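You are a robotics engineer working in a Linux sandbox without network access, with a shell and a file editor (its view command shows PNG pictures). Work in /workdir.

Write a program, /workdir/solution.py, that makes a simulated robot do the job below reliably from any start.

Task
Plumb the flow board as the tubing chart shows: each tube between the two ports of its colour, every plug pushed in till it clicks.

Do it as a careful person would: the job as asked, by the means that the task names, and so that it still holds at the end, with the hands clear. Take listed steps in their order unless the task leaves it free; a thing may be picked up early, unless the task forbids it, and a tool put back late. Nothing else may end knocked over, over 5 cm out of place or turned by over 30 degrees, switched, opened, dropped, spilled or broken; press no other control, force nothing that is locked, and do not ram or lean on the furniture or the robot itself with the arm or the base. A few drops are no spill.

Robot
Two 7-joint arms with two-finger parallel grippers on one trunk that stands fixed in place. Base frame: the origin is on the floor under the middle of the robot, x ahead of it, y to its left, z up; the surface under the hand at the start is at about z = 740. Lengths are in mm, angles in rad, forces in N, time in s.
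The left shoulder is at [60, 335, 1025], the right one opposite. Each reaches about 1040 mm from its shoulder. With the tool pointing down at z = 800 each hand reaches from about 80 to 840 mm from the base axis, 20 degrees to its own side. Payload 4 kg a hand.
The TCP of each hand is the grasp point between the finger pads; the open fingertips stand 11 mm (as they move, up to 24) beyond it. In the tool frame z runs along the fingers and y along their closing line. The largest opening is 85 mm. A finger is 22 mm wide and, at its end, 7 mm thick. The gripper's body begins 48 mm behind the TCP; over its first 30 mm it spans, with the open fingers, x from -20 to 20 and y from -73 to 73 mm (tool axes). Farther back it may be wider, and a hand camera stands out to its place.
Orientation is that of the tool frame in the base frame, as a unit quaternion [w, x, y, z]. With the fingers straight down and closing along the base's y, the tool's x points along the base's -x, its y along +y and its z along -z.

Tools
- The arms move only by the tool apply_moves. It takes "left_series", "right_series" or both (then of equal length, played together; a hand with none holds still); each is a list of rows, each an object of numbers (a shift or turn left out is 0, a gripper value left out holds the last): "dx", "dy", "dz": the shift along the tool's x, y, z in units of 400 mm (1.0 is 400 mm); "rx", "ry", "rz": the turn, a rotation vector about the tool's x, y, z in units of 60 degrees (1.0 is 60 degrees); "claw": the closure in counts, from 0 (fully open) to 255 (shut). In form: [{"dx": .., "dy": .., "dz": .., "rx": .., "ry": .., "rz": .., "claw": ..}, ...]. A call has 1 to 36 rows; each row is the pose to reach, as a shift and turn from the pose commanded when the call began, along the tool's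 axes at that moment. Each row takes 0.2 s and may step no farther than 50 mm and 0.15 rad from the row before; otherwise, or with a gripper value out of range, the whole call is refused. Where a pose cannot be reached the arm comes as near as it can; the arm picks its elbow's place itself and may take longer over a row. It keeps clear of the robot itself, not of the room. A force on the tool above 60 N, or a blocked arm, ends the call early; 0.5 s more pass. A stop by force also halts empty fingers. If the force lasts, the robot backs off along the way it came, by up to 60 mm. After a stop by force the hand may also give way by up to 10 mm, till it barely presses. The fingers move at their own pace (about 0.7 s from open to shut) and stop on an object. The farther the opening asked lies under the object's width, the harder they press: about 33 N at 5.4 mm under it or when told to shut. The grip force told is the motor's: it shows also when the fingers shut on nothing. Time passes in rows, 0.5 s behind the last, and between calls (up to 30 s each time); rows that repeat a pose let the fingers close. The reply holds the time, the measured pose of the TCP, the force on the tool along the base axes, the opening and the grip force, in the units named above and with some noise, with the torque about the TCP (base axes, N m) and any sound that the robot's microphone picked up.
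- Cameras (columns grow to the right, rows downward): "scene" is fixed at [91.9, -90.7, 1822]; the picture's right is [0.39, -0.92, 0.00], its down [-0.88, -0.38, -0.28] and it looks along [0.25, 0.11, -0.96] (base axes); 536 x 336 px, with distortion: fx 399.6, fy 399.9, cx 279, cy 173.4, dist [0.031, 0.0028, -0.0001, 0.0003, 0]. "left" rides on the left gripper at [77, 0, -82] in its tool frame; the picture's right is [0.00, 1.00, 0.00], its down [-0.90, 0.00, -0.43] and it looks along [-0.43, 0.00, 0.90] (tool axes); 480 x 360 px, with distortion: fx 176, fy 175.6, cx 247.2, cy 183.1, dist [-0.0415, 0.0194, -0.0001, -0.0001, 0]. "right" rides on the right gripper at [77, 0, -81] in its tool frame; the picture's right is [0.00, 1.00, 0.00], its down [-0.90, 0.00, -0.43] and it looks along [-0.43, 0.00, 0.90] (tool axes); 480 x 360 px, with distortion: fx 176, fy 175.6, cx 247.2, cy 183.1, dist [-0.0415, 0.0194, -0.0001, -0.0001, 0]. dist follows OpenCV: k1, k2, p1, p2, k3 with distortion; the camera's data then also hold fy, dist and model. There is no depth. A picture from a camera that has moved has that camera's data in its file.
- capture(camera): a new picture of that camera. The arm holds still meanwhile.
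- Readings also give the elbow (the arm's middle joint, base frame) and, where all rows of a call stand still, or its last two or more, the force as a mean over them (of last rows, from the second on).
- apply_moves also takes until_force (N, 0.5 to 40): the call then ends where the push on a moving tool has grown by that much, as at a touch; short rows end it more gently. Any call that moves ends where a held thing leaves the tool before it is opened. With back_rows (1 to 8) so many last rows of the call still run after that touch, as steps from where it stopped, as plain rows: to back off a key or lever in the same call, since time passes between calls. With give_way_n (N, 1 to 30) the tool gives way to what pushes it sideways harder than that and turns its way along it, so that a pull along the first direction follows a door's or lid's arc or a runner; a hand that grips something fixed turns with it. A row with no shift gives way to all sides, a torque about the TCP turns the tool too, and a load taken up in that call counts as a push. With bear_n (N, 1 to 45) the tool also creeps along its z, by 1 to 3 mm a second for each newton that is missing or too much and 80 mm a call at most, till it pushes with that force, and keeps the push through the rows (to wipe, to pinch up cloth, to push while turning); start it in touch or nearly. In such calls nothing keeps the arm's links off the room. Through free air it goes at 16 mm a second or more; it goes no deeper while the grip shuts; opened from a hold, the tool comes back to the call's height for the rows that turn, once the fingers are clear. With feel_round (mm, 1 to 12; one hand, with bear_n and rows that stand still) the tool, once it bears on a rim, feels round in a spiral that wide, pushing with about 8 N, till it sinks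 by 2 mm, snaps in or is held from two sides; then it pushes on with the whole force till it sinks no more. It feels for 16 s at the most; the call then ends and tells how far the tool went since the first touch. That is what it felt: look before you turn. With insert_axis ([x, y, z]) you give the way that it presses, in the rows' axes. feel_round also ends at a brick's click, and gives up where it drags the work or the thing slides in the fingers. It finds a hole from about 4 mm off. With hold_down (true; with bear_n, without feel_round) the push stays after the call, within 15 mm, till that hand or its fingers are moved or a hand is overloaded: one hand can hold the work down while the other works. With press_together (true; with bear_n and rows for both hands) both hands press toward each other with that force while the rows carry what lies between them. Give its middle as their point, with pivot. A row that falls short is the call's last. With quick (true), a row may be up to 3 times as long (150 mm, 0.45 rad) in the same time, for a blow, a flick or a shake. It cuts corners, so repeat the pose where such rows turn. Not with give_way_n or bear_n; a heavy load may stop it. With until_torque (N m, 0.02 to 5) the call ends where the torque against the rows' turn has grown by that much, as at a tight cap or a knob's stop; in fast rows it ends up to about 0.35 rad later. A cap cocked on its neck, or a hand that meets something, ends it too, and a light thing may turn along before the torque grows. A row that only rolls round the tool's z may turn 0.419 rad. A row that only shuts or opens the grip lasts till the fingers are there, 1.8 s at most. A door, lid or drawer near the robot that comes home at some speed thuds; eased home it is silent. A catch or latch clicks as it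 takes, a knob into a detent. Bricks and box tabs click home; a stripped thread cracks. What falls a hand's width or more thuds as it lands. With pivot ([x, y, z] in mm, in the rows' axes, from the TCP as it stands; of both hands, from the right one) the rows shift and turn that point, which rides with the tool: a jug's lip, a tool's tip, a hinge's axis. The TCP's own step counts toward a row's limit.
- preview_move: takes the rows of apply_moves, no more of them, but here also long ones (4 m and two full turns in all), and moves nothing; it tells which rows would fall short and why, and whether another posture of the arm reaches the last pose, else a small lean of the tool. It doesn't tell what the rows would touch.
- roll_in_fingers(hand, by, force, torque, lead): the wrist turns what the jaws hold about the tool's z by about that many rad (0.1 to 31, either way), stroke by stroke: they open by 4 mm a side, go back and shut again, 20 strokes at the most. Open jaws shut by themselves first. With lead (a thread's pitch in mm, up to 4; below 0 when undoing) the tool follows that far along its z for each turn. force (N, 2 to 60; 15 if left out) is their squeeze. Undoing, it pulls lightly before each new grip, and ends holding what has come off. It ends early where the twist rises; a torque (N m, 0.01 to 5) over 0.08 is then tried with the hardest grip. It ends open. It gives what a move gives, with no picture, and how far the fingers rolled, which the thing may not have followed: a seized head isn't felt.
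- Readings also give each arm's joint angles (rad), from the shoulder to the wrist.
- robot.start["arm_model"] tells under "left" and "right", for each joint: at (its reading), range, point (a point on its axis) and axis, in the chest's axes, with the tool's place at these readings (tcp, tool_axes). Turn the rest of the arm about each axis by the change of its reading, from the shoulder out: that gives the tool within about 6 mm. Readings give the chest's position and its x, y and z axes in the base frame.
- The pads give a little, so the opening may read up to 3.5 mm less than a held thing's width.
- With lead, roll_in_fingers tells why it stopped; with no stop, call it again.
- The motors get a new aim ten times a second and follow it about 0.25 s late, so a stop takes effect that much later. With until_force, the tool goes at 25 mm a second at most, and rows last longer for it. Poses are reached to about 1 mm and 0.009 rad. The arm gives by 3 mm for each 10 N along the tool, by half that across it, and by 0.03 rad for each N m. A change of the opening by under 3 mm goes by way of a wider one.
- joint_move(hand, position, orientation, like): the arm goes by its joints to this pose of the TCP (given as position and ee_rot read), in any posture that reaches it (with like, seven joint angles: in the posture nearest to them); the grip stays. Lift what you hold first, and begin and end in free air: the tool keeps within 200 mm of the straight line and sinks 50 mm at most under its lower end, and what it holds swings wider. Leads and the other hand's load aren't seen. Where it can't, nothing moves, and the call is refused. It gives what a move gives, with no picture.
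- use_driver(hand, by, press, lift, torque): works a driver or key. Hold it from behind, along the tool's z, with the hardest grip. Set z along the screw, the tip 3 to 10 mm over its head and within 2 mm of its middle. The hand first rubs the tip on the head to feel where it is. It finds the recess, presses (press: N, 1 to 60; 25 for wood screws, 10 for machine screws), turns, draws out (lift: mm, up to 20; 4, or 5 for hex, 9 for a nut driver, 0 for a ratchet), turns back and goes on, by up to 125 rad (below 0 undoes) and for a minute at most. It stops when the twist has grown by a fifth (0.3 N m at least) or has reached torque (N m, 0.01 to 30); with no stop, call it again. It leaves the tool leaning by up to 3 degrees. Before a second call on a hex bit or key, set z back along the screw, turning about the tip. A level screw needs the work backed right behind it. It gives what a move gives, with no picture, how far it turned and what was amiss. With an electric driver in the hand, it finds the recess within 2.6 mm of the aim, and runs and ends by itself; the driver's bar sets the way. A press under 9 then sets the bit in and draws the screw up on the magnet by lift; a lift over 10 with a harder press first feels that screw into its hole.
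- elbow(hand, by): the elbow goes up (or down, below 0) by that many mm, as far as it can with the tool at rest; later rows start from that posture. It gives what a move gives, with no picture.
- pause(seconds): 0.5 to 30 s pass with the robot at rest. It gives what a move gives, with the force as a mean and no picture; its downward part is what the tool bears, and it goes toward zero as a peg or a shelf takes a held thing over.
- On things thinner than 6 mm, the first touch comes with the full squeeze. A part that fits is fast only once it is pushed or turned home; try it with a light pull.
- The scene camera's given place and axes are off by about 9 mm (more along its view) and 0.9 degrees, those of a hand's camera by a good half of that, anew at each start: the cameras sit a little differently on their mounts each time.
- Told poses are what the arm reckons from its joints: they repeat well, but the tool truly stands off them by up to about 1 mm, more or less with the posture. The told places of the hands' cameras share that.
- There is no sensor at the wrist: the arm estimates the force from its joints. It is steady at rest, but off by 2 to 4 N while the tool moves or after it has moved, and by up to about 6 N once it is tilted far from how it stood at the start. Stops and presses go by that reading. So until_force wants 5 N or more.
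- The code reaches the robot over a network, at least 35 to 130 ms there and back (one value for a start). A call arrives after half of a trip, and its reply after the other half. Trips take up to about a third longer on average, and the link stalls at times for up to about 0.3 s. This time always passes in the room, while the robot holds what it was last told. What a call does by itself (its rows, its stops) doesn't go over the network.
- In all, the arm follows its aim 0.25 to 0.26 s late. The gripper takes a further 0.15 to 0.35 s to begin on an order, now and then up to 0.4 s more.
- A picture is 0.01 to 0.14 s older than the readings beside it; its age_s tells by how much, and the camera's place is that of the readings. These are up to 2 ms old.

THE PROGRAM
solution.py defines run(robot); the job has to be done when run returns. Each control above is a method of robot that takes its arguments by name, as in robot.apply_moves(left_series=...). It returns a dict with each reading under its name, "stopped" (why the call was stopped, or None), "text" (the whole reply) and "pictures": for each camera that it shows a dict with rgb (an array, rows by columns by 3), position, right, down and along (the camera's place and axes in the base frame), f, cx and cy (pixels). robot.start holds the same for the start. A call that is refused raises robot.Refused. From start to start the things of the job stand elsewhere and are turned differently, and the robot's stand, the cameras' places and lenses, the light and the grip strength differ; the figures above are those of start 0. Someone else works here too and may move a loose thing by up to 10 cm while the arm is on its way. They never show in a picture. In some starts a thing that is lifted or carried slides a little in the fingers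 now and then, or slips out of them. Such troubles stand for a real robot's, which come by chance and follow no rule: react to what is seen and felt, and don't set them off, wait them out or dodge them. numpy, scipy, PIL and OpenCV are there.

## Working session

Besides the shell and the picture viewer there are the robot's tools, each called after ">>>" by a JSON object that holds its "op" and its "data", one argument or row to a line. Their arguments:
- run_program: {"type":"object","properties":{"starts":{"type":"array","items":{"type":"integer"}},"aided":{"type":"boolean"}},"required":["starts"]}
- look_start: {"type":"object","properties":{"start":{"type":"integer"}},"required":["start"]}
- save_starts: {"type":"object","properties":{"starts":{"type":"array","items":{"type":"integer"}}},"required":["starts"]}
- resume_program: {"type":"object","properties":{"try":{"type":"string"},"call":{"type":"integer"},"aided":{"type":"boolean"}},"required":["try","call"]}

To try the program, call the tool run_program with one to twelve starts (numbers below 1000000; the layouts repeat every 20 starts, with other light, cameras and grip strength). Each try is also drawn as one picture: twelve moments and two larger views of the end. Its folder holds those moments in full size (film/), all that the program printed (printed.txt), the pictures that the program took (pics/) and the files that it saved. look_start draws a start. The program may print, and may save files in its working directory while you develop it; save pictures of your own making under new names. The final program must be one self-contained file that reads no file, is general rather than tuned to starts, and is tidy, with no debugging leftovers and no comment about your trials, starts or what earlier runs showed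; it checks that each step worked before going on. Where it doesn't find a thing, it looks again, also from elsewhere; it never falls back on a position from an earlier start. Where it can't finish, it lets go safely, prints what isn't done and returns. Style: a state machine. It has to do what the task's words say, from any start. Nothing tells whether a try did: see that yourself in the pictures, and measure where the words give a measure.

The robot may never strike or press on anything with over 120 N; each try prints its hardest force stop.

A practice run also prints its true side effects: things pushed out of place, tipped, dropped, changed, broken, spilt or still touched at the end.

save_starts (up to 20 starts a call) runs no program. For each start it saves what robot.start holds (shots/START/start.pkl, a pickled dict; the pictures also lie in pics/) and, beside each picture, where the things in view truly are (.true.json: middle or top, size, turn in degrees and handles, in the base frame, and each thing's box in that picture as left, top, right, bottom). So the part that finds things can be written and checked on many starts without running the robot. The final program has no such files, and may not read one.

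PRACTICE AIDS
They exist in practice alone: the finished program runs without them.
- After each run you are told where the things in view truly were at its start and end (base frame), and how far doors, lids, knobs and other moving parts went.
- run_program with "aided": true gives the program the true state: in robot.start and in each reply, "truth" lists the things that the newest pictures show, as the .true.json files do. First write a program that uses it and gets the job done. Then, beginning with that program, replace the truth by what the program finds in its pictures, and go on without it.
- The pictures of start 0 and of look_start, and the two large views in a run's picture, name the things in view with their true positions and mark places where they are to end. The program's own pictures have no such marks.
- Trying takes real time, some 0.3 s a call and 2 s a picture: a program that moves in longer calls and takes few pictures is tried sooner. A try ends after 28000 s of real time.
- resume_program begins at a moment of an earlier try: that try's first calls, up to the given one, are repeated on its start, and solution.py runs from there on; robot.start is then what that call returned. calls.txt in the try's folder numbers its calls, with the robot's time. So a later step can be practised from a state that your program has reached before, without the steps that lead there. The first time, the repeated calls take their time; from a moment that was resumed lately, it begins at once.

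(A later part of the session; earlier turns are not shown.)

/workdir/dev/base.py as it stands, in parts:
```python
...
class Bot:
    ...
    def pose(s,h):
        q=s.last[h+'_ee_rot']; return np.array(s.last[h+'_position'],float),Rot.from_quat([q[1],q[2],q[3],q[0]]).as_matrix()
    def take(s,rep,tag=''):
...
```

```bash
cd /workdir; mkdir -p src; cat > src/a_model.py <<'E'
"""Plumb the flow board as its tubing chart shows.

The program finds the board, calibrates both hand cameras on its ports and reads the chart.
For each tube, one hand lifts a plug so that the other plug hangs tip down, where the second
hand takes it. The hands change places, and the first takes its plug anew in the same way.
Then both plugs are pushed into their ports. Lengths are in mm, angles in degrees.
"""
import itertools
from dataclasses import dataclass
from enum import Enum, auto

import cv2
import numpy as np
from scipy.ndimage import maximum_filter
from scipy.optimize import least_squares
from scipy.spatial.transform import Rotation

# ---------------------------------------------------------------- the things of the job

TABLE_Z = 740.0
COLOURS = ("red", "yellow", "green", "blue", "black")

# Board frame: u to the right along the long side, v away from the robot, z up from the table.
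PLATE_HALF = (175.0, 98.0)
PLATE_TOP = 17.0
PORT_TOP = 45.0
PORTS = {
    "pump": (-140, 30), "injector 1": (-77, -33), "injector 2": (-77, 13),
    "injector 3": (-31, 13), "injector 4": (-31, -33), "column in": (20, 60),
    "column out": (145, 60), "cell in": (85, -15), "cell out": (130, -15), "waste": (40, -68),
}
RINGED_PORTS = [name for name in PORTS if not name.startswith("column")]
RING_RADIUS, HOLE_RADIUS = 9.0, 3.0
# Middle, half size, corner radius, height, colour on the board, colour on the chart.
BLOCKS = [
    ((-140, 45), (22.5, 42.5), 0, 45, (55, 115, 120), (95, 155, 145)),
    ((-54, -10), (50, 50), 50, 45, (75, 75, 85), (150, 150, 150)),
    ((82, 60), (48, 7), 0, 39, (125, 85, 170), (130, 130, 130)),
    ((20, 60), (15, 15), 0, 45, (225, 195, 150), (170, 140, 95)),
    ((145, 60), (15, 15), 0, 45, (225, 195, 150), (170, 140, 95)),
    ((108, -22), (41, 25), 0, 45, (95, 98, 112), (140, 140, 145)),
    ((40, -68), (18, 18), 0, 45, (230, 125, 45), (195, 125, 65)),
]
PLATE_RGB, PAPER_RGB = (165, 162, 162), (190, 182, 165)

# The chart is a leaning sheet with an enlarged drawing of the board.
CHART_HALF_WIDTH, CHART_LENGTH, CHART_DEPTH, CHART_LEAN = 210.0, 300.0, 195.0, 62.0
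CHART_SCALE, CHART_MIDDLE = 1.1, 160.0

# Parts of a plug: from and to along its axis (0 is its middle, the tip is ahead), and radius.
NECK, BODY, TIP = (-20.0, -14.0, 3.5), (-14.0, 10.0, 7.0), (10.0, 20.0, 2.5)
TUBE_RADIUS = 1.6

UP = np.array([0.0, 0.0, 1.0])
AHEAD = np.array([1.0, 0.0, 0.0])
LEFT = np.array([0.0, 1.0, 0.0])


# ---------------------------------------------------------------- geometry

def unit(vectors):
    return vectors / (np.linalg.norm(vectors, axis=-1, keepdims=True) + 1e-12)


def level(heading):
    """The level unit vector with this heading."""
    angle = np.radians(heading)
    return np.stack([np.cos(angle), np.sin(angle), 0 * angle], axis=-1)


def heading_of(vector):
    return np.degrees(np.arctan2(vector[1], vector[0]))


def turn(axis, angle):
    return Rotation.from_rotvec(np.radians(angle) * axis).as_matrix()


def tool_axes(heading, lean=0.0):
    """Fingers down, the camera on the side of `heading`, the wrist leaning to that side."""
    return turn(UP, heading) @ turn(LEFT, lean) @ np.diag([1.0, -1.0, -1.0])


def lattice(*ranges):
    return np.stack(np.meshgrid(*ranges, indexing="ij"), axis=-1).reshape(-1, len(ranges))


def climb(score, start, spread, rounds=10, count=300):
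    """Maximise a vectorised score near `start` by the cross-entropy method."""
    random = np.random.default_rng(0)
    best = middle = np.array(start, float)
    spread = np.array(spread, float)
    for _ in range(rounds):
        tries = np.vstack([best, middle + spread * random.standard_normal((count, len(best)))])
        scores = score(tries)
        elite = tries[np.argsort(-scores)[:count // 12]]
        best, middle = elite[0], elite.mean(axis=0)
        spread = 0.3 * spread + 0.7 * elite.std(axis=0)
    return best, scores.max()


class Frame:
    """The place of a thing that stands on the table."""

    def __init__(self, x, y, z, yaw):
        self.origin = np.array([x, y, z], float)
        self.yaw = yaw
        self.axes = turn(UP, yaw)

    def to_base(self, points):
        return self.origin + np.asarray(points, float) @ self.axes.T

    def to_local(self, points):
        return (points - self.origin) @ self.axes


@dataclass
class Plug:
    middle: np.ndarray
    axis: np.ndarray
    score: float = 0.0

    @property
    def tip(self):
        return self.middle + TIP[1] * self.axis


def port_place(board, name):
    return board.to_base([*PORTS[name], PORT_TOP])


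def outline_gap(points, middle, half, radius=0.0):
    """Distance of points from a rounded rectangle, negative inside."""
    over = np.abs(points[..., :2] - middle) - half + radius
    return np.linalg.norm(np.maximum(over, 0), axis=-1) + np.minimum(over.max(axis=-1), 0) - radius


def board_height(local, margin=0.0):
    """Height of the board over the table at points of its own frame."""
    height = PLATE_TOP * (outline_gap(local, (0, 0), PLATE_HALF) < margin)
    for middle, half, radius, top, _, _ in BLOCKS:
        height = np.maximum(height, top * (outline_gap(local, middle, half, radius) < margin))
    return height


def chart_height(local, margin):
    """Height of the chart over the table at points of its frame, whose origin is at its foot."""
    lean = np.radians(CHART_LEAN)
    rise = np.clip((local[..., 1] + margin) * np.tan(lean), 0, CHART_LENGTH * np.sin(lean) + margin)
    half = (CHART_HALF_WIDTH, CHART_DEPTH / 2)
    return rise * (outline_gap(local, (0, CHART_DEPTH / 2), half) < margin)


def on_chart(uv):
    """Where points of the board are drawn, in the chart's frame."""
    lean = np.radians(CHART_LEAN)
    rise = CHART_MIDDLE + CHART_SCALE * uv[..., 1]
    return np.stack([CHART_SCALE * uv[..., 0], rise * np.cos(lean), rise * np.sin(lean)], axis=-1)


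def finger_end(width):
    """How far the fingertips stand beyond the TCP at this opening."""
    return np.interp(width, (0, 14, 35, 60, 85), (24.2, 24.0, 23.0, 18.8, 11.0))


def finger_boxes(width):
    """Boxes around both fingers and their links, as (low, high) for tool x, y and z."""
    end, half = finger_end(width), width / 2
    boxes = [((-11, 11), (half, half + 8), (end - 38, end)),
             ((-14, 14), (half + 2, half + 26), (end - 56, end - 36)),
             ((-14, 14), (half + 8, min(half + 44, 73)), (end - 64, end - 44)),
             ((-20, 20), (0, 73), (-80, -46))]
    return boxes + [(x, (-y[1], -y[0]), z) for x, y, z in boxes]


def hand_points(width):
    """Points all over the hand, its camera and its wrist, in the tool frame."""
    bulk = [((-65, 45), (-45, 45), (-330, -80)), ((45, 115), (-25, 25), (-125, -72)),
            ((45, 85), (-50, 50), (-200, -140))]
    return np.vstack([lattice(*(np.linspace(*span, 5) for span in box))
                      for box in finger_boxes(width) + bulk])

E
cat > src/b_vision.py <<'E'

# ---------------------------------------------------------------- pictures

def ramp(values, low, high):
    return np.clip((values - low) / (high - low), 0, 1)


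def likeness(rgb, colour, white):
    """How much pixels look like a tube colour or like a plug's tan tip, from 0 to 1."""
    hue, saturation, value = np.moveaxis(cv2.cvtColor(rgb, cv2.COLOR_RGB2HSV), -1, 0)
    if colour == "black":
        return ramp(np.log((value + 4) / white), -0.45, -1.55) * ramp(saturation, 0.65, 0.4)
    middle, width, pale, full = {
        "red": (0, 14, 0.3, 0.55), "yellow": (49, 9, 0.42, 0.65), "green": (125, 27, 0.28, 0.5),
        "blue": (222, 20, 0.28, 0.52), "tan": (34, 16, 0.12, 0.3)}[colour]
    away = np.abs((hue - middle + 180) % 360 - 180)
    return ramp(away, width + 10, width) * ramp(saturation, pale, full) * ramp(value, 12, 28)


class Camera:
    """The camera of a picture; `mount` is its shift and turn (rad) from its told place."""

    def __init__(self, picture, mount=np.zeros(6)):
        axes = np.column_stack([picture[key] for key in ("right", "down", "along")])
        self.picture = picture
        self.position = picture["position"] + axes @ mount[:3]
        self.axes = axes @ Rotation.from_rotvec(mount[3:]).as_matrix()
        self.focal = picture["f"]

    def project(self, points):
        picture = self.picture
        local = (points - self.position) @ self.axes
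        depth = np.maximum(local[..., 2], 1.0)
        x, y = np.clip(local[..., 0] / depth, -3, 3), np.clip(local[..., 1] / depth, -3, 3)
        k1, k2, p1, p2, k3 = picture.get("dist", np.zeros(5))
        r2 = x * x + y * y
        radial = 1 + r2 * (k1 + r2 * (k2 + r2 * k3))
        column = x * radial + 2 * p1 * x * y + p2 * (r2 + 2 * x * x)
        row = y * radial + 2 * p2 * x * y + p1 * (r2 + 2 * y * y)
        return np.stack([column * self.focal + picture["cx"],
                         row * picture.get("fy", self.focal) + picture["cy"]], axis=-1)


class View(Camera):
    """A picture that is looked up by points in the room. `hand` is (TCP, tool axes, opening)."""

    def __init__(self, picture, mount=np.zeros(6), gains=np.ones(3), hand=None):
        super().__init__(picture, mount)
        self.rgb = (picture["rgb"] * gains).astype(np.float32)
        self.free = np.ones(self.rgb.shape[:2], np.float32)
        if hand is not None:
            self._hide_fingers(*hand)
        self.white = np.percentile(self.rgb.max(axis=2)[self.free > 0], 75)
        self._layers = {}

    def _hide_fingers(self, position, axes, width):
        corners = [self.project(position + lattice(*box) @ axes.T) for box in finger_boxes(width)]
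        for pad, *links in (corners[:4], corners[4:]):
            for outline in (pad, np.vstack(links[:2]), links[2]):
                cv2.fillConvexPoly(self.free, cv2.convexHull(np.rint(outline).astype(np.int32)), 0)

    def sample(self, image, points):
        """The image's values at points in the room, 0 outside the picture."""
        return self.read(image, self.project(points))

    @staticmethod
    def read(image, pixels, method=cv2.INTER_LINEAR):
        flat = pixels.reshape(-1, 2).astype(np.float32)
        block = np.resize(flat, (len(flat) // 1024 + 1, 1024, 2))
        values = cv2.remap(image, block, None, method).reshape(-1, *image.shape[2:])
        return values[:len(flat)].reshape(pixels.shape[:-1] + image.shape[2:])

    def layers(self, colour):
        """Likeness to the colour, likeness to a plug's tip, and visibility, as one image."""
        if colour not in self._layers:
            smooth = cv2.GaussianBlur(self.rgb, (0, 0), 0.6)
            maps = [likeness(smooth, name, self.white) * self.free for name in (colour, "tan")]
            self._layers[colour] = np.dstack(maps + [self.free]).astype(np.float32)
        return self._layers[colour]


# ---------------------------------------------------------------- board and chart

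def shades(rgb):
    """Brightness and two colour contrasts, on a log scale."""
    mix = np.array([[0.33, 1.2, 0.5], [0.33, -1.2, 0.5], [0.33, 0.0, -1.0]], np.float32)
    return np.log(np.asarray(rgb, np.float32) + 15) @ mix


def pattern(chart):
    """Points on the board, or on its drawing, with their shades."""
    uv = lattice(np.arange(-168.0, 169, 12), np.arange(-92.0, 93, 11))
    uv = uv[np.linalg.norm(uv[:, None] - np.array(list(PORTS.values())), axis=2).min(axis=1) > 10]
    rgb = np.tile(PAPER_RGB if chart else PLATE_RGB, (len(uv), 1))
    for middle, half, radius, _, real, drawn in BLOCKS:
        rgb[outline_gap(uv, middle, half, radius) < 0] = drawn if chart else real
    if chart:
        return on_chart(uv), shades(rgb)
    height = board_height(uv)
    unshaded = height == board_height(uv, margin=8)
    return np.column_stack([uv, height])[unshaded], shades(rgb)[unshaded]


def find_pattern(views, chart, guesses):
    """The frame, near one of the guesses (x, y, yaw), in which the pattern fits the views best."""
    points, wanted = pattern(chart)
    images = [np.dstack([shades(cv2.GaussianBlur(v.rgb, (0, 0), 1.5)), v.free]) for v in views]

    def score(places, stride=1):
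        local, model = points[::stride], wanted[::stride]
        world = (places[:, None, :3] + local[:, :1] * level(places[:, 3:])
                 + local[:, 1:2] * level(places[:, 3:] + 90) + local[:, 2:] * UP)
        total, weight = 0.0, 0.0
        for view, image in zip(views, images):
            seen = view.sample(image, world)
            free = seen[..., 3:] > 0.99
            count = free.sum(axis=1, keepdims=True) + 1e-6
            a, b = ((x - (x * free).sum(axis=1, keepdims=True) / count) * free
                    for x in (seen[..., :3], model))
            norm = np.sqrt((a * a).sum(axis=(1, 2)) * (b * b).sum(axis=(1, 2))) + 1e-6
            share = (count.ravel() / len(local)) ** 2
            total, weight = total + share * (a * b).sum(axis=(1, 2)) / norm, weight + share
        return total / np.maximum(weight, 0.7)

    places = np.insert(np.asarray(guesses, float), 2, TABLE_Z, axis=1)
    rough = np.concatenate([score(part, 3) for part in np.array_split(places, len(places) // 1500 + 1)])
    fits = [climb(score, place, (10, 10, 6, 4), 8, 100) for place in places[np.argsort(-rough)[:4]]]
    best, quality = max(fits, key=lambda fit: fit[1])
    return Frame(*best), quality


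def peak(scores):
    """Row and column of an array's maximum, to a fraction of a cell; None on its rim."""
    row, column = np.unravel_index(scores.argmax(), scores.shape)
    if not (0 < row < scores.shape[0] - 1 and 0 < column < scores.shape[1] - 1):
        return None
    lines = (scores[row - 1:row + 2, column], scores[row, column - 1:column + 2])
    return np.array([row, column]) + [(a - c) / (2 * (a - 2 * b + c) - 1e-9) for a, b, c in lines]


def find_rings(view, board, reach=6.0, cell=0.4):
    """The pixels at the middles of the port rings that the view shows whole."""
    steps = cell * np.arange(-round((11.6 + reach) / cell), round((11.6 + reach) / cell) + 1)
    patch = lattice(steps, steps, [0.0]).reshape(len(steps), len(steps), 3)
    rim = round(reach / cell)
    radius = np.linalg.norm(patch, axis=2)[rim:-rim, rim:-rim]
    ring = ((radius < RING_RADIUS) - 0.6 * (radius < HOLE_RADIUS)).astype(np.float32)
    ring = cv2.GaussianBlur(ring, (0, 0), 2)
    found = {}
    for name in RINGED_PORTS:
        middle = port_place(board, name)
        if view.sample(view.free, middle + patch[rim:-rim, rim:-rim]).min() < 1:
            continue
        grey = view.sample(view.rgb, middle + patch).mean(axis=2)
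        scores = cv2.matchTemplate(grey, ring, cv2.TM_CCOEFF_NORMED)
        best = peak(scores)
        if best is not None and scores.max() > 0.8:
            found[name] = view.project(middle + np.append((best - rim) * cell, 0))
    return found


def calibrate(sightings, board):
    """Fit the board's frame and a camera's mount to (picture, rings) pairs; also the error in px."""
    def misses(x):
        frame, parts = Frame(*x[:4]), []
        for (picture, rings), wobble in zip(sightings, x[10:].reshape(-1, 6)):
            places = np.array([port_place(frame, name) for name in rings])
            parts.append(Camera(picture, x[4:10] + wobble).project(places) - list(rings.values()))
        return np.concatenate(parts).ravel()

    leeway = np.array([1e3, 1e3, 3, 1e3] + [10] * 3 + [0.015] * 3
                      + ([0.3] * 3 + [0.0007] * 3) * len(sightings))
    start = np.zeros(len(leeway))
    start[:4] = *board.origin[:2], TABLE_Z, board.yaw
    fit = start
    for loss in ("linear", "soft_l1"):
        fit = least_squares(lambda x: np.append(misses(x) / 0.15, (x - start) / leeway), fit,
                            loss=loss, f_scale=2.0, x_scale="jac").x
    return Frame(*fit[:4]), fit[4:10], np.median(np.abs(misses(fit)))


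def plate_colour(view, board):
    """The colour in which the view shows the board's grey plate."""
    points, _ = pattern(chart=False)
    places = board.to_base(points[points[:, 2] == PLATE_TOP])
    return np.median(view.sample(view.rgb, places)[view.sample(view.free, places) == 1], axis=0)


def read_chart(view, chart):
    """The two ports of each colour, or None where the view doesn't show that beyond doubt."""
    spot = lattice([-3.0, 0, 3], [-3.0, 0, 3])
    paper = view.sample(view.rgb, chart.to_base(pattern(chart=True)[0]))
    white = np.percentile(paper, 70, axis=0).astype(np.float32)
    routes = {colour: [] for colour in COLOURS}
    for name, uv in PORTS.items():
        places = chart.to_base(on_chart(uv + spot))
        rgb = view.sample(view.rgb, places[None]) * 200 / white
        votes = {colour: np.median(likeness(rgb, colour, 200)) for colour in COLOURS}
        colour = max(votes, key=votes.get)
        if votes[colour] < 0.3 or view.sample(view.free, places).min() < 1:
            return None
        routes[colour].append(name)
    return routes if all(len(names) == 2 for names in routes.values()) else None


# ---------------------------------------------------------------- plugs

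def outline_points(camera, middles, axes, marks):
    """Points on the outlines of plugs as a camera sees them.

    A mark is (along the axis, sideways, bulge of an end face, shift along the axis's image).
    """
    ray = unit(middles - camera.position)
    side = unit(np.cross(axes, ray))
    forward = np.cross(ray, side)
    along, sideways, bulge, shift = (marks[:, k, None] for k in range(4))
    centres = middles[:, None] + along * axes[:, None]
    slant = ((centres - camera.position) * axes[:, None]).sum(axis=2, keepdims=True)
    rim = np.cross(axes, side)[:, None] * np.sign(slant)
    return centres + sideways * side[:, None] + bulge * rim + shift * forward[:, None]


PLUG_ZONES = {
    "body": np.vstack([lattice([-11, -5, 1, 7], [-5, 0, 5], [0], [0]),
                       lattice([BODY[0]], [-3, 3], [-6], [2]), lattice([BODY[1]], [-4.5, 4.5], [5], [-2])]),
    "left": lattice([-11, -5, 1, 7], [-9.5], [0], [0]),
    "right": lattice([-11, -5, 1, 7], [9.5], [0], [0]),
    "front": lattice([BODY[1]], [-6, 6], [4], [3]),
    "back": lattice([BODY[0]], [-6.5, 6.5], [-3], [-3.5]),
    "neck": lattice([-16, -19, -24], [0], [0], [0]),
    "tip": lattice([15, 18], [0], [0], [0]),
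}


def plug_scores(view, colour, middles, axes):
    """How well plugs at these places explain the view: 1 at best, near 0 for nothing there."""
    marks = np.vstack(list(PLUG_ZONES.values()))
    seen = view.sample(view.layers(colour), outline_points(view, middles, axes, marks))
    ends = np.cumsum([len(zone) for zone in PLUG_ZONES.values()])[:-1]
    body, left, right, front, back, neck, tip = (z.mean(axis=1) for z in np.split(seen, ends, axis=1))
    around = np.array([z[:, 0] + 0.4 * (1 - z[:, 2]) for z in (left, right, front, back)])
    ground = 0.7 * around.mean(axis=0) + 0.3 * around.max(axis=0)
    ends_match = 0.15 * (neck[:, 0] - tip[:, 0]) + 0.15 * tip[:, 1] * body[:, 0]
    return 0.7 * (body[:, 0] - ground) + ends_match


def fit_plug(views, colour, guess, spread, swing):
    """The plug near a guess that fits all views best; `swing` is the leeway of its axis."""
    def score(x):
        size = np.linalg.norm(x[:, 3:], axis=1)
        scores = [plug_scores(view, colour, x[:, :3], unit(x[:, 3:])) for view in views]
        return np.mean(scores, axis=0) - 0.1 * (size - 1) ** 2

    leeway = np.append(np.broadcast_to(spread, 3), np.broadcast_to(swing, 3))
    best, quality = climb(score, np.append(guess.middle, guess.axis), leeway)
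    return Plug(best[:3], unit(best[3:]), quality)


def search_plugs(views, colour, places, axes, spread, swing, count):
    """The best few plugs that lie apart, starting from all pairs of these places and axes."""
    shown = np.min([view.sample(view.layers(colour), places)[:, 0] for view in views], axis=0)
    places = places[shown > 0.2]
    if not len(places):
        return []
    scores = np.array([np.mean([plug_scores(view, colour, places, np.tile(axis, (len(places), 1)))
                                for view in views], axis=0) for axis in axes])
    plugs = []
    while len(plugs) < count and scores.max() > 0.1:
        axis, place = np.unravel_index(scores.argmax(), scores.shape)
        plugs.append(fit_plug(views, colour, Plug(places[place], axes[axis]), spread, swing))
        scores[:, np.linalg.norm(places - places[place], axis=1) < 20] = 0
    return sorted(plugs, key=lambda plug: -plug.score)


def find_lying(view, colour, board, chart):
    """Plugs of a colour that seem to lie flat on the table or on the board."""
    local = lattice(np.arange(-640.0, 720, 4), np.arange(-150.0, 420, 4), [0.0])
    local[:, 2] = board_height(local, margin=3) + BODY[2]
    places = board.to_base(local)
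    for share in (0.0, 0.15, 0.3, 0.5):
        sight = chart.to_local(places + share * (view.position - places))
        places = places[sight[:, 2] > chart_height(sight, margin=0)]
    axes = level(np.arange(0.0, 360, 20))
    return search_plugs([view], colour, places, axes, (2, 2, 0), (0.15, 0.15, 0), count=5)


def find_hanging(views, colour, near):
    """The plug that hangs tip down somewhere near a place, or None."""
    span = np.arange(-70.0, 71, 3.5)
    places = near + lattice(span, span, np.arange(-45.0, 61, 3.5))
    axes = unit(lattice([-0.3, 0, 0.3], [-0.3, 0, 0.3], [-1.0]))
    plugs = search_plugs(views, colour, places, axes, 2.0, 0.12, count=3)
    return plugs[0] if plugs else None


def edge_marks():
    """Marks on a plug's outline, and the same marks 1 mm farther out."""
    sides = [(s, BODY[2]) for s in np.arange(-12.0, 9, 2)] + [(s, TIP[2]) for s in (14, 15.5, 17, 18)]
    sides += [(s, NECK[2]) for s in (-18.5, -17)] + [(s, TUBE_RADIUS) for s in (-23, -25)]
    marks = [((s, sign * r, 0, 0), (0, sign, 0, 0)) for s, r in sides for sign in (-1, 1)]
    for s, radius, offsets in ((BODY[0], BODY[2], (5.2,)), (BODY[1], BODY[2], (4, 5.2)),
                               (TIP[1], TIP[2] - 0.5, (0.6,))):
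        for offset, sign in itertools.product(offsets, (-1, 1)):
            bulge = np.sign(s) * np.sqrt(radius ** 2 - offset ** 2)
            marks.append(((s, sign * offset, bulge, 0), (0, 0, 0, np.sign(s))))
    inner, outward = np.array(marks).transpose(1, 0, 2)
    return inner, inner + outward


def find_edges(view, plug, reach):
    """Pixels on the edges next to a plug's outline, their normals and their weights."""
    inner, outer = (view.project(outline_points(view, plug.middle[None], plug.axis[None], marks)[0])
                    for marks in edge_marks())
    normals = unit(outer - inner)
    steps = np.arange(-4, 4.01, 0.125)
    lines = inner[:, None] + steps[:, None] * normals[:, None]
    profile = view.read(np.sqrt(view.rgb), lines, cv2.INTER_CUBIC)
    slope = np.linalg.norm(profile[:, 12:] - profile[:, :-12], axis=2)
    steps = steps[6:-6]
    crests = slope * (slope == maximum_filter(slope, size=(1, 7)))
    best = (crests * np.exp(-0.5 * (steps / reach) ** 2)).argmax(axis=1)
    weights = ramp(slope[np.arange(len(best)), best], 0.3, 2.0) * (np.abs(steps[best]) < steps[-1])
    weights *= view.read(view.free, lines).min(axis=1)
    return inner + steps[best, None] * normals, normals, weights


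def sharpen_plug(views, plug):
    """Fit a plug's outline to the edges in the views; its score is the share of edges that fit."""
    marks, _ = edge_marks()
    start = fit = np.append(plug.middle, plug.axis)

    def misses(x):
        outlines = (v.project(outline_points(v, x[None, :3], unit(x[None, 3:]), marks)[0]) for v in views)
        return np.concatenate([((outline - pixels) * normals).sum(axis=1)
                               for outline, (pixels, normals, _) in zip(outlines, edges)])

    for reach in (2.0, 1.3, 1.0):
        edges = [find_edges(view, Plug(fit[:3], unit(fit[3:])), reach) for view in views]
        weights = np.concatenate([edge[2] for edge in edges])
        fit = least_squares(lambda x: np.append(misses(x) * weights, (x - start) / np.repeat([15, 1], 3)),
                            fit, loss="cauchy", f_scale=0.4 * reach).x
    return Plug(fit[:3], unit(fit[3:]), np.mean((np.abs(misses(fit)) < 0.8) & (weights > 0.2)))

E
cat > dev/tv.py <<'E'
import pickle,json,sys,time
exec(open('src/a_model.py').read()+open('src/b_vision.py').read())
np.set_printoptions(precision=2,suppress=True,linewidth=170)
def hand(st,h):
    q=st[h+'_ee_rot']; return np.array(st[h+'_position']),Rotation.from_quat(q[1:]+q[:1]).as_matrix(),st[h+'_width']
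def truth(s):
    th={}
    for c in ('scene','left','right'):
        for t in json.load(open(f'shots/{s}/pics/000_{c}.true.json'))['things']: th[(t['name'],tuple(t['centre']))]=t
    return list(th.values())
def load(f): return pickle.load(open(f,'rb'))
def pview(f,mount=np.zeros(6)):
    d=load(f); h='left' if 'left' in f else 'right'; return View(d['pic'],mount,hand=hand(d['state'],h))
E
cat > t.py <<'E'
exec(open('dev/tv.py').read())
import glob
for s in range(0,40):
    st=load(f'shots/{s}/start.pkl'); T=truth(s)
    vs=[View(st['pictures'][h],hand=hand(st,h)) for h in('left','right')]+[View(st['pictures']['scene'])]
    t=time.time(); b,q=find_pattern(vs,False,lattice(np.arange(240,620,20),np.arange(-300,301,20),np.arange(-120,-59,12)))
    print(s,b.origin,round(b.yaw,1),round(q,2),[(t['centre'],t['yaw']) for t in T if 'board' in t['name']],round(time.time()-t,1))
fs=sorted(glob.glob('runs/003_start7/c*.pkl'))[:13]; M={}
for h in('left','right'):
    S=[]
    for f in fs:
        if h in f:
            v=pview(f); b,q=find_pattern([v],False,[[435,8,-92]]); r=find_rings(v,b); print(f[-13:],b.origin,round(q,2),len(r)); S.append((v.picture,r))
    b,m,e=calibrate(S,b); print(b.origin,b.yaw,m,e); M[h]=m
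pickle.dump(M,open('dev/m7.pkl','wb'))
vs=[pview(f'runs/004_start7/c{k:02d}_left.pkl',M['left']) for k in(7,8,9,10)]
for sel in((0,1),(0,2),(1,2),(0,1,3),(0,3),(1,3)):
    t=time.time();V=[vs[k] for k in sel]; p=find_hanging(V,'blue',np.array([400,-20,880.])); print(p,sharpen_plug(V,p),time.time()-t)
ims=[]
for f,h in(('003_start7/c00_left','left'),('003_start7/c07_right','right'),('004_start7/c12_left','left'),('004_start7/c01_right','right')):
    v=pview('runs/'+f+'.pkl',M[h]); im=v.rgb.copy(); im[...,0]+=100*(1-v.free); ims.append(im[::-1,::-1,::-1])
cv2.imwrite('v/a.png',np.hstack(ims).clip(0,255).astype(np.uint8))
E
python3 t.py
```

```text
0 [334.02  47.79 729.64] -91.3 0.66 [([330.0, 41.0, 762.0], -90.0)] 0.6
1 [396.5    2.31 749.76] -88.4 0.79 [] 0.6
2 [424.02 -76.26 726.22] -93.2 0.59 [] 0.6
3 [ 334.15 -111.37  739.02] -95.1 0.66 [([335.0, -108.0, 762.0], -95.0)] 0.6
4 [385.99 -10.5  735.88] -84.6 0.7 [] 0.6
5 [483.95   4.36 737.73] -87.1 0.67 [([486.0, 8.0, 762.0], -87.0)] 0.6
6 [362.65  -9.87 741.16] -95.4 0.74 [] 0.7
7 [422.    -6.52 738.22] -95.3 0.8 [([429.0, 0.0, 762.0], -95.0)] 0.6
8 [332.42   5.83 759.63] -92.0 0.49 [] 0.6
9 [377.64   5.87 741.49] -94.0 0.69 [] 0.6
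10 [440.85 -44.92 736.24] -93.1 0.76 [([443.0, -43.0, 762.0], -93.0)] 0.6
11 [364.73  -9.11 739.58] -88.1 0.71 [([365.0, -4.0, 762.0], -88.0)] 0.6
12 [475.46  32.28 734.53] -87.3 0.72 [([479.0, 36.0, 762.0], -87.0)] 0.6
13 [375.76  -9.44 728.81] -93.1 0.68 [] 0.6
14 [362.49 -63.58 733.58] -91.3 0.56 [] 0.6
15 [316.43  38.13 740.06] -93.4 0.78 [([321.0, 52.0, 762.0], -93.0)] 0.6
16 [ 461.17 -115.12  733.09] -92.9 0.57 [([455.0, -110.0, 763.0], -93.0)] 0.6
17 [391.14  58.52 733.91] -88.6 0.72 [] 0.6
18 [388.29  -0.15 739.74] -91.8 0.68 [([390.0, 3.0, 762.0], -92.0)] 0.6
19 [456.77  50.29 742.27] -89.4 0.74 [([458.0, 50.0, 762.0], -89.0)] 0.6
20 [319.42  44.79 741.1 ] -91.6 0.71 [] 0.6
21 [389.93 -10.76 734.52] -88.8 0.64 [([392.0, -3.0, 762.0], -89.0)] 0.6
22 [444.1  -63.22 730.75] -92.8 0.75 [([439.0, -67.0, 762.0], -94.0)] 0.6
23 [ 335.52 -109.11  742.07] -93.8 0.79 [([334.0, -108.0, 762.0], -95.0)] 0.6
24 [390.47  -2.57 733.46] -84.6 0.69 [] 0.6
25 [483.06   8.38 732.59] -87.8 0.68 [([486.0, 8.0, 762.0], -87.0)] 0.6
26 [365.83 -12.15 733.39] -94.2 0.72 [([371.0, -7.0, 762.0], -93.0)] 0.6
27 [427.88  -5.32 734.33] -94.7 0.55 [([429.0, 0.0, 762.0], -95.0)] 0.6
28 [324.9    8.49 717.68] -90.9 0.62 [] 0.6
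29 [369.53  17.31 749.5 ] -94.9 0.7 [([371.0, 4.0, 762.0], -94.0)] 0.6
30 [444.93 -44.68 728.66] -92.9 0.59 [([443.0, -43.0, 762.0], -93.0)] 0.6
31 [366.05 -12.88 740.24] -88.1 0.62 [([365.0, -4.0, 762.0], -88.0)] 0.6
32 [478.41  35.05 750.37] -87.0 0.72 [([479.0, 36.0, 762.0], -87.0)] 0.6
33 [377.86 -18.86 755.42] -93.2 0.7 [] 0.6
34 [352.33 -55.09 714.75] -91.5 0.66 [] 0.6
35 [324.44  45.75 739.19] -93.2 0.78 [([321.0, 52.0, 762.0], -93.0)] 0.6
36 [ 453.29 -109.75  728.26] -93.2 0.76 [([455.0, -110.0, 763.0], -93.0)] 0.6
37 [388.87  43.18 751.55] -87.4 0.76 [([391.0, 49.0, 762.0], -88.0)] 0.6
38 [386.98   1.88 734.25] -91.8 0.62 [([390.0, 3.0, 762.0], -92.0)] 0.6
39 [462.21  51.07 736.77] -89.7 0.58 [([458.0, 51.0, 762.0], -89.0)] 0.6
/c00_left.pkl [424.5   -3.28 756.38] 0.8 7
/c01_left.pkl [424.64  -2.31 754.51] 0.72 4
/c02_left.pkl [424.2   -3.1  750.97] 0.76 5
/c03_left.pkl [418.15  -2.74 744.07] 0.67 6
/c04_left.pkl [418.89   3.69 754.32] 0.7 5
/c05_left.pkl [423.88   3.91 756.65] 0.87 6
/c06_left.pkl [422.36  -9.49 744.98] 0.73 2
[428.51  -0.22 739.88] -95.29089345508821 [ 3.01  2.56 16.14  0.   -0.    0.  ] 0.02342572065680315
c07_right.pkl [423.28  -3.37 740.86] 0.86 7
c08_right.pkl [424.03  -3.51 739.5 ] 0.73 5
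c09_right.pkl [424.3   -2.13 737.28] 0.84 7
c10_right.pkl [426.93  -3.68 736.95] 0.7 7
c11_right.pkl [425.82  -5.26 739.28] 0.82 6
c12_right.pkl [428.01  -7.24 739.65] 0.84 6
[429.58  -0.95 740.25] -95.29478337458318 [ 0.84  3.3  -0.3  -0.    0.    0.  ] 0.027146252681312433
Plug(middle=array([419.33, -33.12, 874.61]), axis=array([-0.12,  0.11, -0.99]), score=np.float64(0.9523535502363616)) Plug(middle=array([418.69, -32.63, 874.55]), axis=array([-0.16,  0.08, -0.98]), score=np.float64(0.8913043478260869)) 0.09499311447143555
Plug(middle=array([419.59, -34.89, 874.21]), axis=array([-0.12,  0.13, -0.98]), score=np.float64(0.9715545879409686)) Plug(middle=array([419.02, -34.45, 874.17]), axis=array([-0.17,  0.09, -0.98]), score=np.float64(0.9239130434782609)) 0.1551496982574463
Plug(middle=array([418.11, -32.57, 874.77]), axis=array([-0.11,  0.1 , -0.99]), score=np.float64(0.9541192897463899)) Plug(middle=array([417.37, -32.07, 875.16]), axis=array([-0.17,  0.09, -0.98]), score=np.float64(0.8913043478260869)) 0.1574251651763916
Plug(middle=array([419.09, -32.99, 874.62]), axis=array([-0.12,  0.1 , -0.99]), score=np.float64(0.9571828124384936)) Plug(middle=array([418.51, -32.74, 874.75]), axis=array([-0.15,  0.08, -0.99]), score=np.float64(0.8840579710144928)) 0.14092302322387695
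Plug(middle=array([419.49, -34.26, 874.17]), axis=array([-0.12,  0.14, -0.98]), score=np.float64(0.9708563823298045)) Plug(middle=array([418.92, -33.66, 874.36]), axis=array([-0.17,  0.08, -0.98]), score=np.float64(0.9347826086956522)) 0.1590406894683838
Plug(middle=array([419.08, -32.99, 874.32]), axis=array([-0.12,  0.09, -0.99]), score=np.float64(0.9621000396314447)) Plug(middle=array([418.08, -32.41, 874.94]), axis=array([-0.17,  0.08, -0.98]), score=np.float64(0.8804347826086957)) 0.15531325340270996
```

View /workdir/v/a.png

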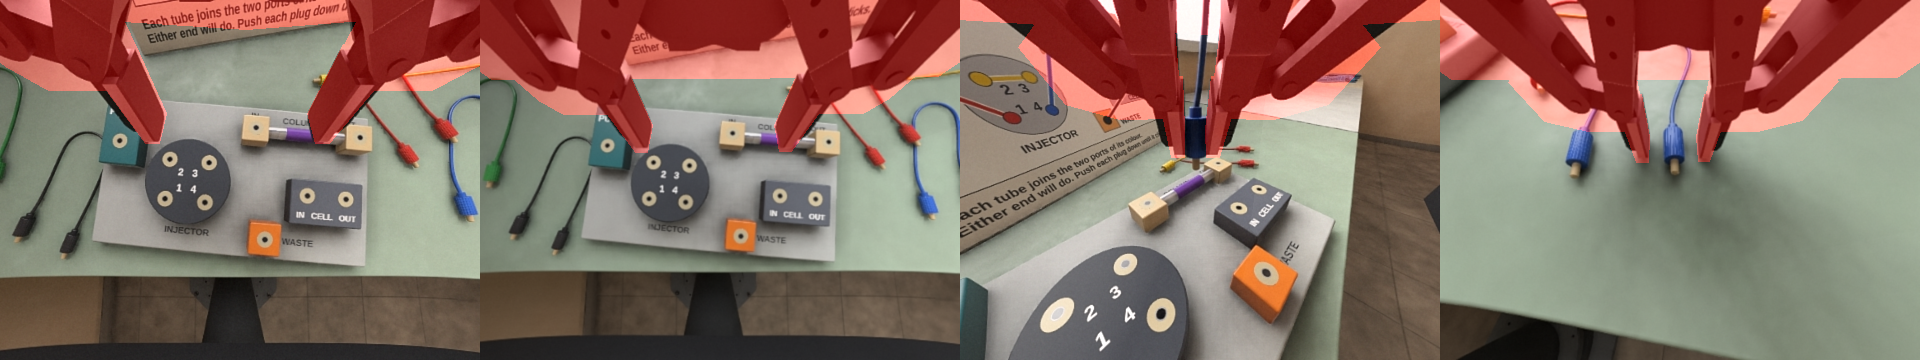

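```bash
cd /workdir; ls; ls dev src runs; cat src/a_model.py
```

```text
dev
mont.py
pics
runs
shots
solution.py
src
start0
t.py
t2.py
tr.py
v
dev:
ba7.pkl
base.py
e1.py
e2.py
e3.py
e4.py
e5.py
geo.py
kin.py
m7.pkl
tv.py

runs:
002_start2
003_start7
004_start7
005_start7
006_start7
007_start7

src:
a_model.py
b_vision.py
"""Plumb the flow board as its tubing chart shows.

The program finds the board, calibrates both hand cameras on its ports and reads the chart.
For each tube, one hand lifts a plug so that the other plug hangs tip down, where the second
hand takes it. The hands change places, and the first takes its plug anew in the same way.
Then both plugs are pushed into their ports. Lengths are in mm, angles in degrees.
"""
import itertools
from dataclasses import dataclass
from enum import Enum, auto

import cv2
import numpy as np
from scipy.ndimage import maximum_filter
from scipy.optimize import least_squares
from scipy.spatial.transform import Rotation

# ---------------------------------------------------------------- the things of the job

TABLE_Z = 740.0
COLOURS = ("red", "yellow", "green", "blue", "black")

# Board frame: u to the right along the long side, v away from the robot, z up from the table.
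PLATE_HALF = (175.0, 98.0)
PLATE_TOP = 17.0
PORT_TOP = 45.0
PORTS = {
    "pump": (-140, 30), "injector 1": (-77, -33), "injector 2": (-77, 13),
    "injector 3": (-31, 13), "injector 4": (-31, -33), "column in": (20, 60),
    "column out": (145, 60), "cell in": (85, -15), "cell out": (130, -15), "waste": (40, -68),
}
RINGED_PORTS = [name for name in PORTS if not name.startswith("column")]
RING_RADIUS, HOLE_RADIUS = 9.0, 3.0
# Middle, half size, corner radius, height, colour on the board, colour on the chart.
BLOCKS = [
    ((-140, 45), (22.5, 42.5), 0, 45, (55, 115, 120), (95, 155, 145)),
    ((-54, -10), (50, 50), 50, 45, (75, 75, 85), (150, 150, 150)),
    ((82, 60), (48, 7), 0, 39, (125, 85, 170), (130, 130, 130)),
    ((20, 60), (15, 15), 0, 45, (225, 195, 150), (170, 140, 95)),
    ((145, 60), (15, 15), 0, 45, (225, 195, 150), (170, 140, 95)),
    ((108, -22), (41, 25), 0, 45, (95, 98, 112), (140, 140, 145)),
    ((40, -68), (18, 18), 0, 45, (230, 125, 45), (195, 125, 65)),
]
PLATE_RGB, PAPER_RGB = (165, 162, 162), (190, 182, 165)

# The chart is a leaning sheet with an enlarged drawing of the board.
CHART_HALF_WIDTH, CHART_LENGTH, CHART_DEPTH, CHART_LEAN = 210.0, 300.0, 195.0, 62.0
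CHART_SCALE, CHART_MIDDLE = 1.1, 160.0

# Parts of a plug: from and to along its axis (0 is its middle, the tip is ahead), and radius.
NECK, BODY, TIP = (-20.0, -14.0, 3.5), (-14.0, 10.0, 7.0), (10.0, 20.0, 2.5)
TUBE_RADIUS = 1.6

UP = np.array([0.0, 0.0, 1.0])
AHEAD = np.array([1.0, 0.0, 0.0])
LEFT = np.array([0.0, 1.0, 0.0])


# ---------------------------------------------------------------- geometry

def unit(vectors):
    return vectors / (np.linalg.norm(vectors, axis=-1, keepdims=True) + 1e-12)


def level(heading):
    """The level unit vector with this heading."""
    angle = np.radians(heading)
    return np.stack([np.cos(angle), np.sin(angle), 0 * angle], axis=-1)


def heading_of(vector):
    return np.degrees(np.arctan2(vector[1], vector[0]))


def turn(axis, angle):
    return Rotation.from_rotvec(np.radians(angle) * axis).as_matrix()


def tool_axes(heading, lean=0.0):
    """Fingers down, the camera on the side of `heading`, the wrist leaning to that side."""
    return turn(UP, heading) @ turn(LEFT, lean) @ np.diag([1.0, -1.0, -1.0])


def lattice(*ranges):
    return np.stack(np.meshgrid(*ranges, indexing="ij"), axis=-1).reshape(-1, len(ranges))


def climb(score, start, spread, rounds=10, count=300):
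    """Maximise a vectorised score near `start` by the cross-entropy method."""
    random = np.random.default_rng(0)
    best = middle = np.array(start, float)
    spread = np.array(spread, float)
    for _ in range(rounds):
        tries = np.vstack([best, middle + spread * random.standard_normal((count, len(best)))])
        scores = score(tries)
        elite = tries[np.argsort(-scores)[:count // 12]]
        best, middle = elite[0], elite.mean(axis=0)
        spread = 0.3 * spread + 0.7 * elite.std(axis=0)
    return best, scores.max()


class Frame:
    """The place of a thing that stands on the table."""

    def __init__(self, x, y, z, yaw):
        self.origin = np.array([x, y, z], float)
        self.yaw = yaw
        self.axes = turn(UP, yaw)

    def to_base(self, points):
        return self.origin + np.asarray(points, float) @ self.axes.T

    def to_local(self, points):
        return (points - self.origin) @ self.axes


@dataclass
class Plug:
    middle: np.ndarray
    axis: np.ndarray
    score: float = 0.0

    @property
    def tip(self):
        return self.middle + TIP[1] * self.axis


def port_place(board, name):
    return board.to_base([*PORTS[name], PORT_TOP])


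def outline_gap(points, middle, half, radius=0.0):
    """Distance of points from a rounded rectangle, negative inside."""
    over = np.abs(points[..., :2] - middle) - half + radius
    return np.linalg.norm(np.maximum(over, 0), axis=-1) + np.minimum(over.max(axis=-1), 0) - radius


def board_height(local, margin=0.0):
    """Height of the board over the table at points of its own frame."""
    height = PLATE_TOP * (outline_gap(local, (0, 0), PLATE_HALF) < margin)
    for middle, half, radius, top, _, _ in BLOCKS:
        height = np.maximum(height, top * (outline_gap(local, middle, half, radius) < margin))
    return height


def chart_height(local, margin):
    """Height of the chart over the table at points of its frame, whose origin is at its foot."""
    lean = np.radians(CHART_LEAN)
    rise = np.clip((local[..., 1] + margin) * np.tan(lean), 0, CHART_LENGTH * np.sin(lean) + margin)
    half = (CHART_HALF_WIDTH, CHART_DEPTH / 2)
    return rise * (outline_gap(local, (0, CHART_DEPTH / 2), half) < margin)


def on_chart(uv):
    """Where points of the board are drawn, in the chart's frame."""
    lean = np.radians(CHART_LEAN)
    rise = CHART_MIDDLE + CHART_SCALE * uv[..., 1]
    return np.stack([CHART_SCALE * uv[..., 0], rise * np.cos(lean), rise * np.sin(lean)], axis=-1)


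def finger_end(width):
    """How far the fingertips stand beyond the TCP at this opening."""
    return np.interp(width, (0, 14, 35, 60, 85), (24.2, 24.0, 23.0, 18.8, 11.0))


def finger_boxes(width):
    """Boxes around both fingers and their links, as (low, high) for tool x, y and z."""
    end, half = finger_end(width), width / 2
    boxes = [((-11, 11), (half, half + 8), (end - 38, end)),
             ((-14, 14), (half + 2, half + 26), (end - 56, end - 36)),
             ((-14, 14), (half + 8, min(half + 44, 73)), (end - 64, end - 44)),
             ((-20, 20), (0, 73), (-80, -46))]
    return boxes + [(x, (-y[1], -y[0]), z) for x, y, z in boxes]


def hand_points(width):
    """Points all over the hand, its camera and its wrist, in the tool frame."""
    bulk = [((-65, 45), (-45, 45), (-330, -80)), ((45, 115), (-25, 25), (-125, -72)),
            ((45, 85), (-50, 50), (-200, -140))]
    return np.vstack([lattice(*(np.linspace(*span, 5) for span in box))
                      for box in finger_boxes(width) + bulk])
```

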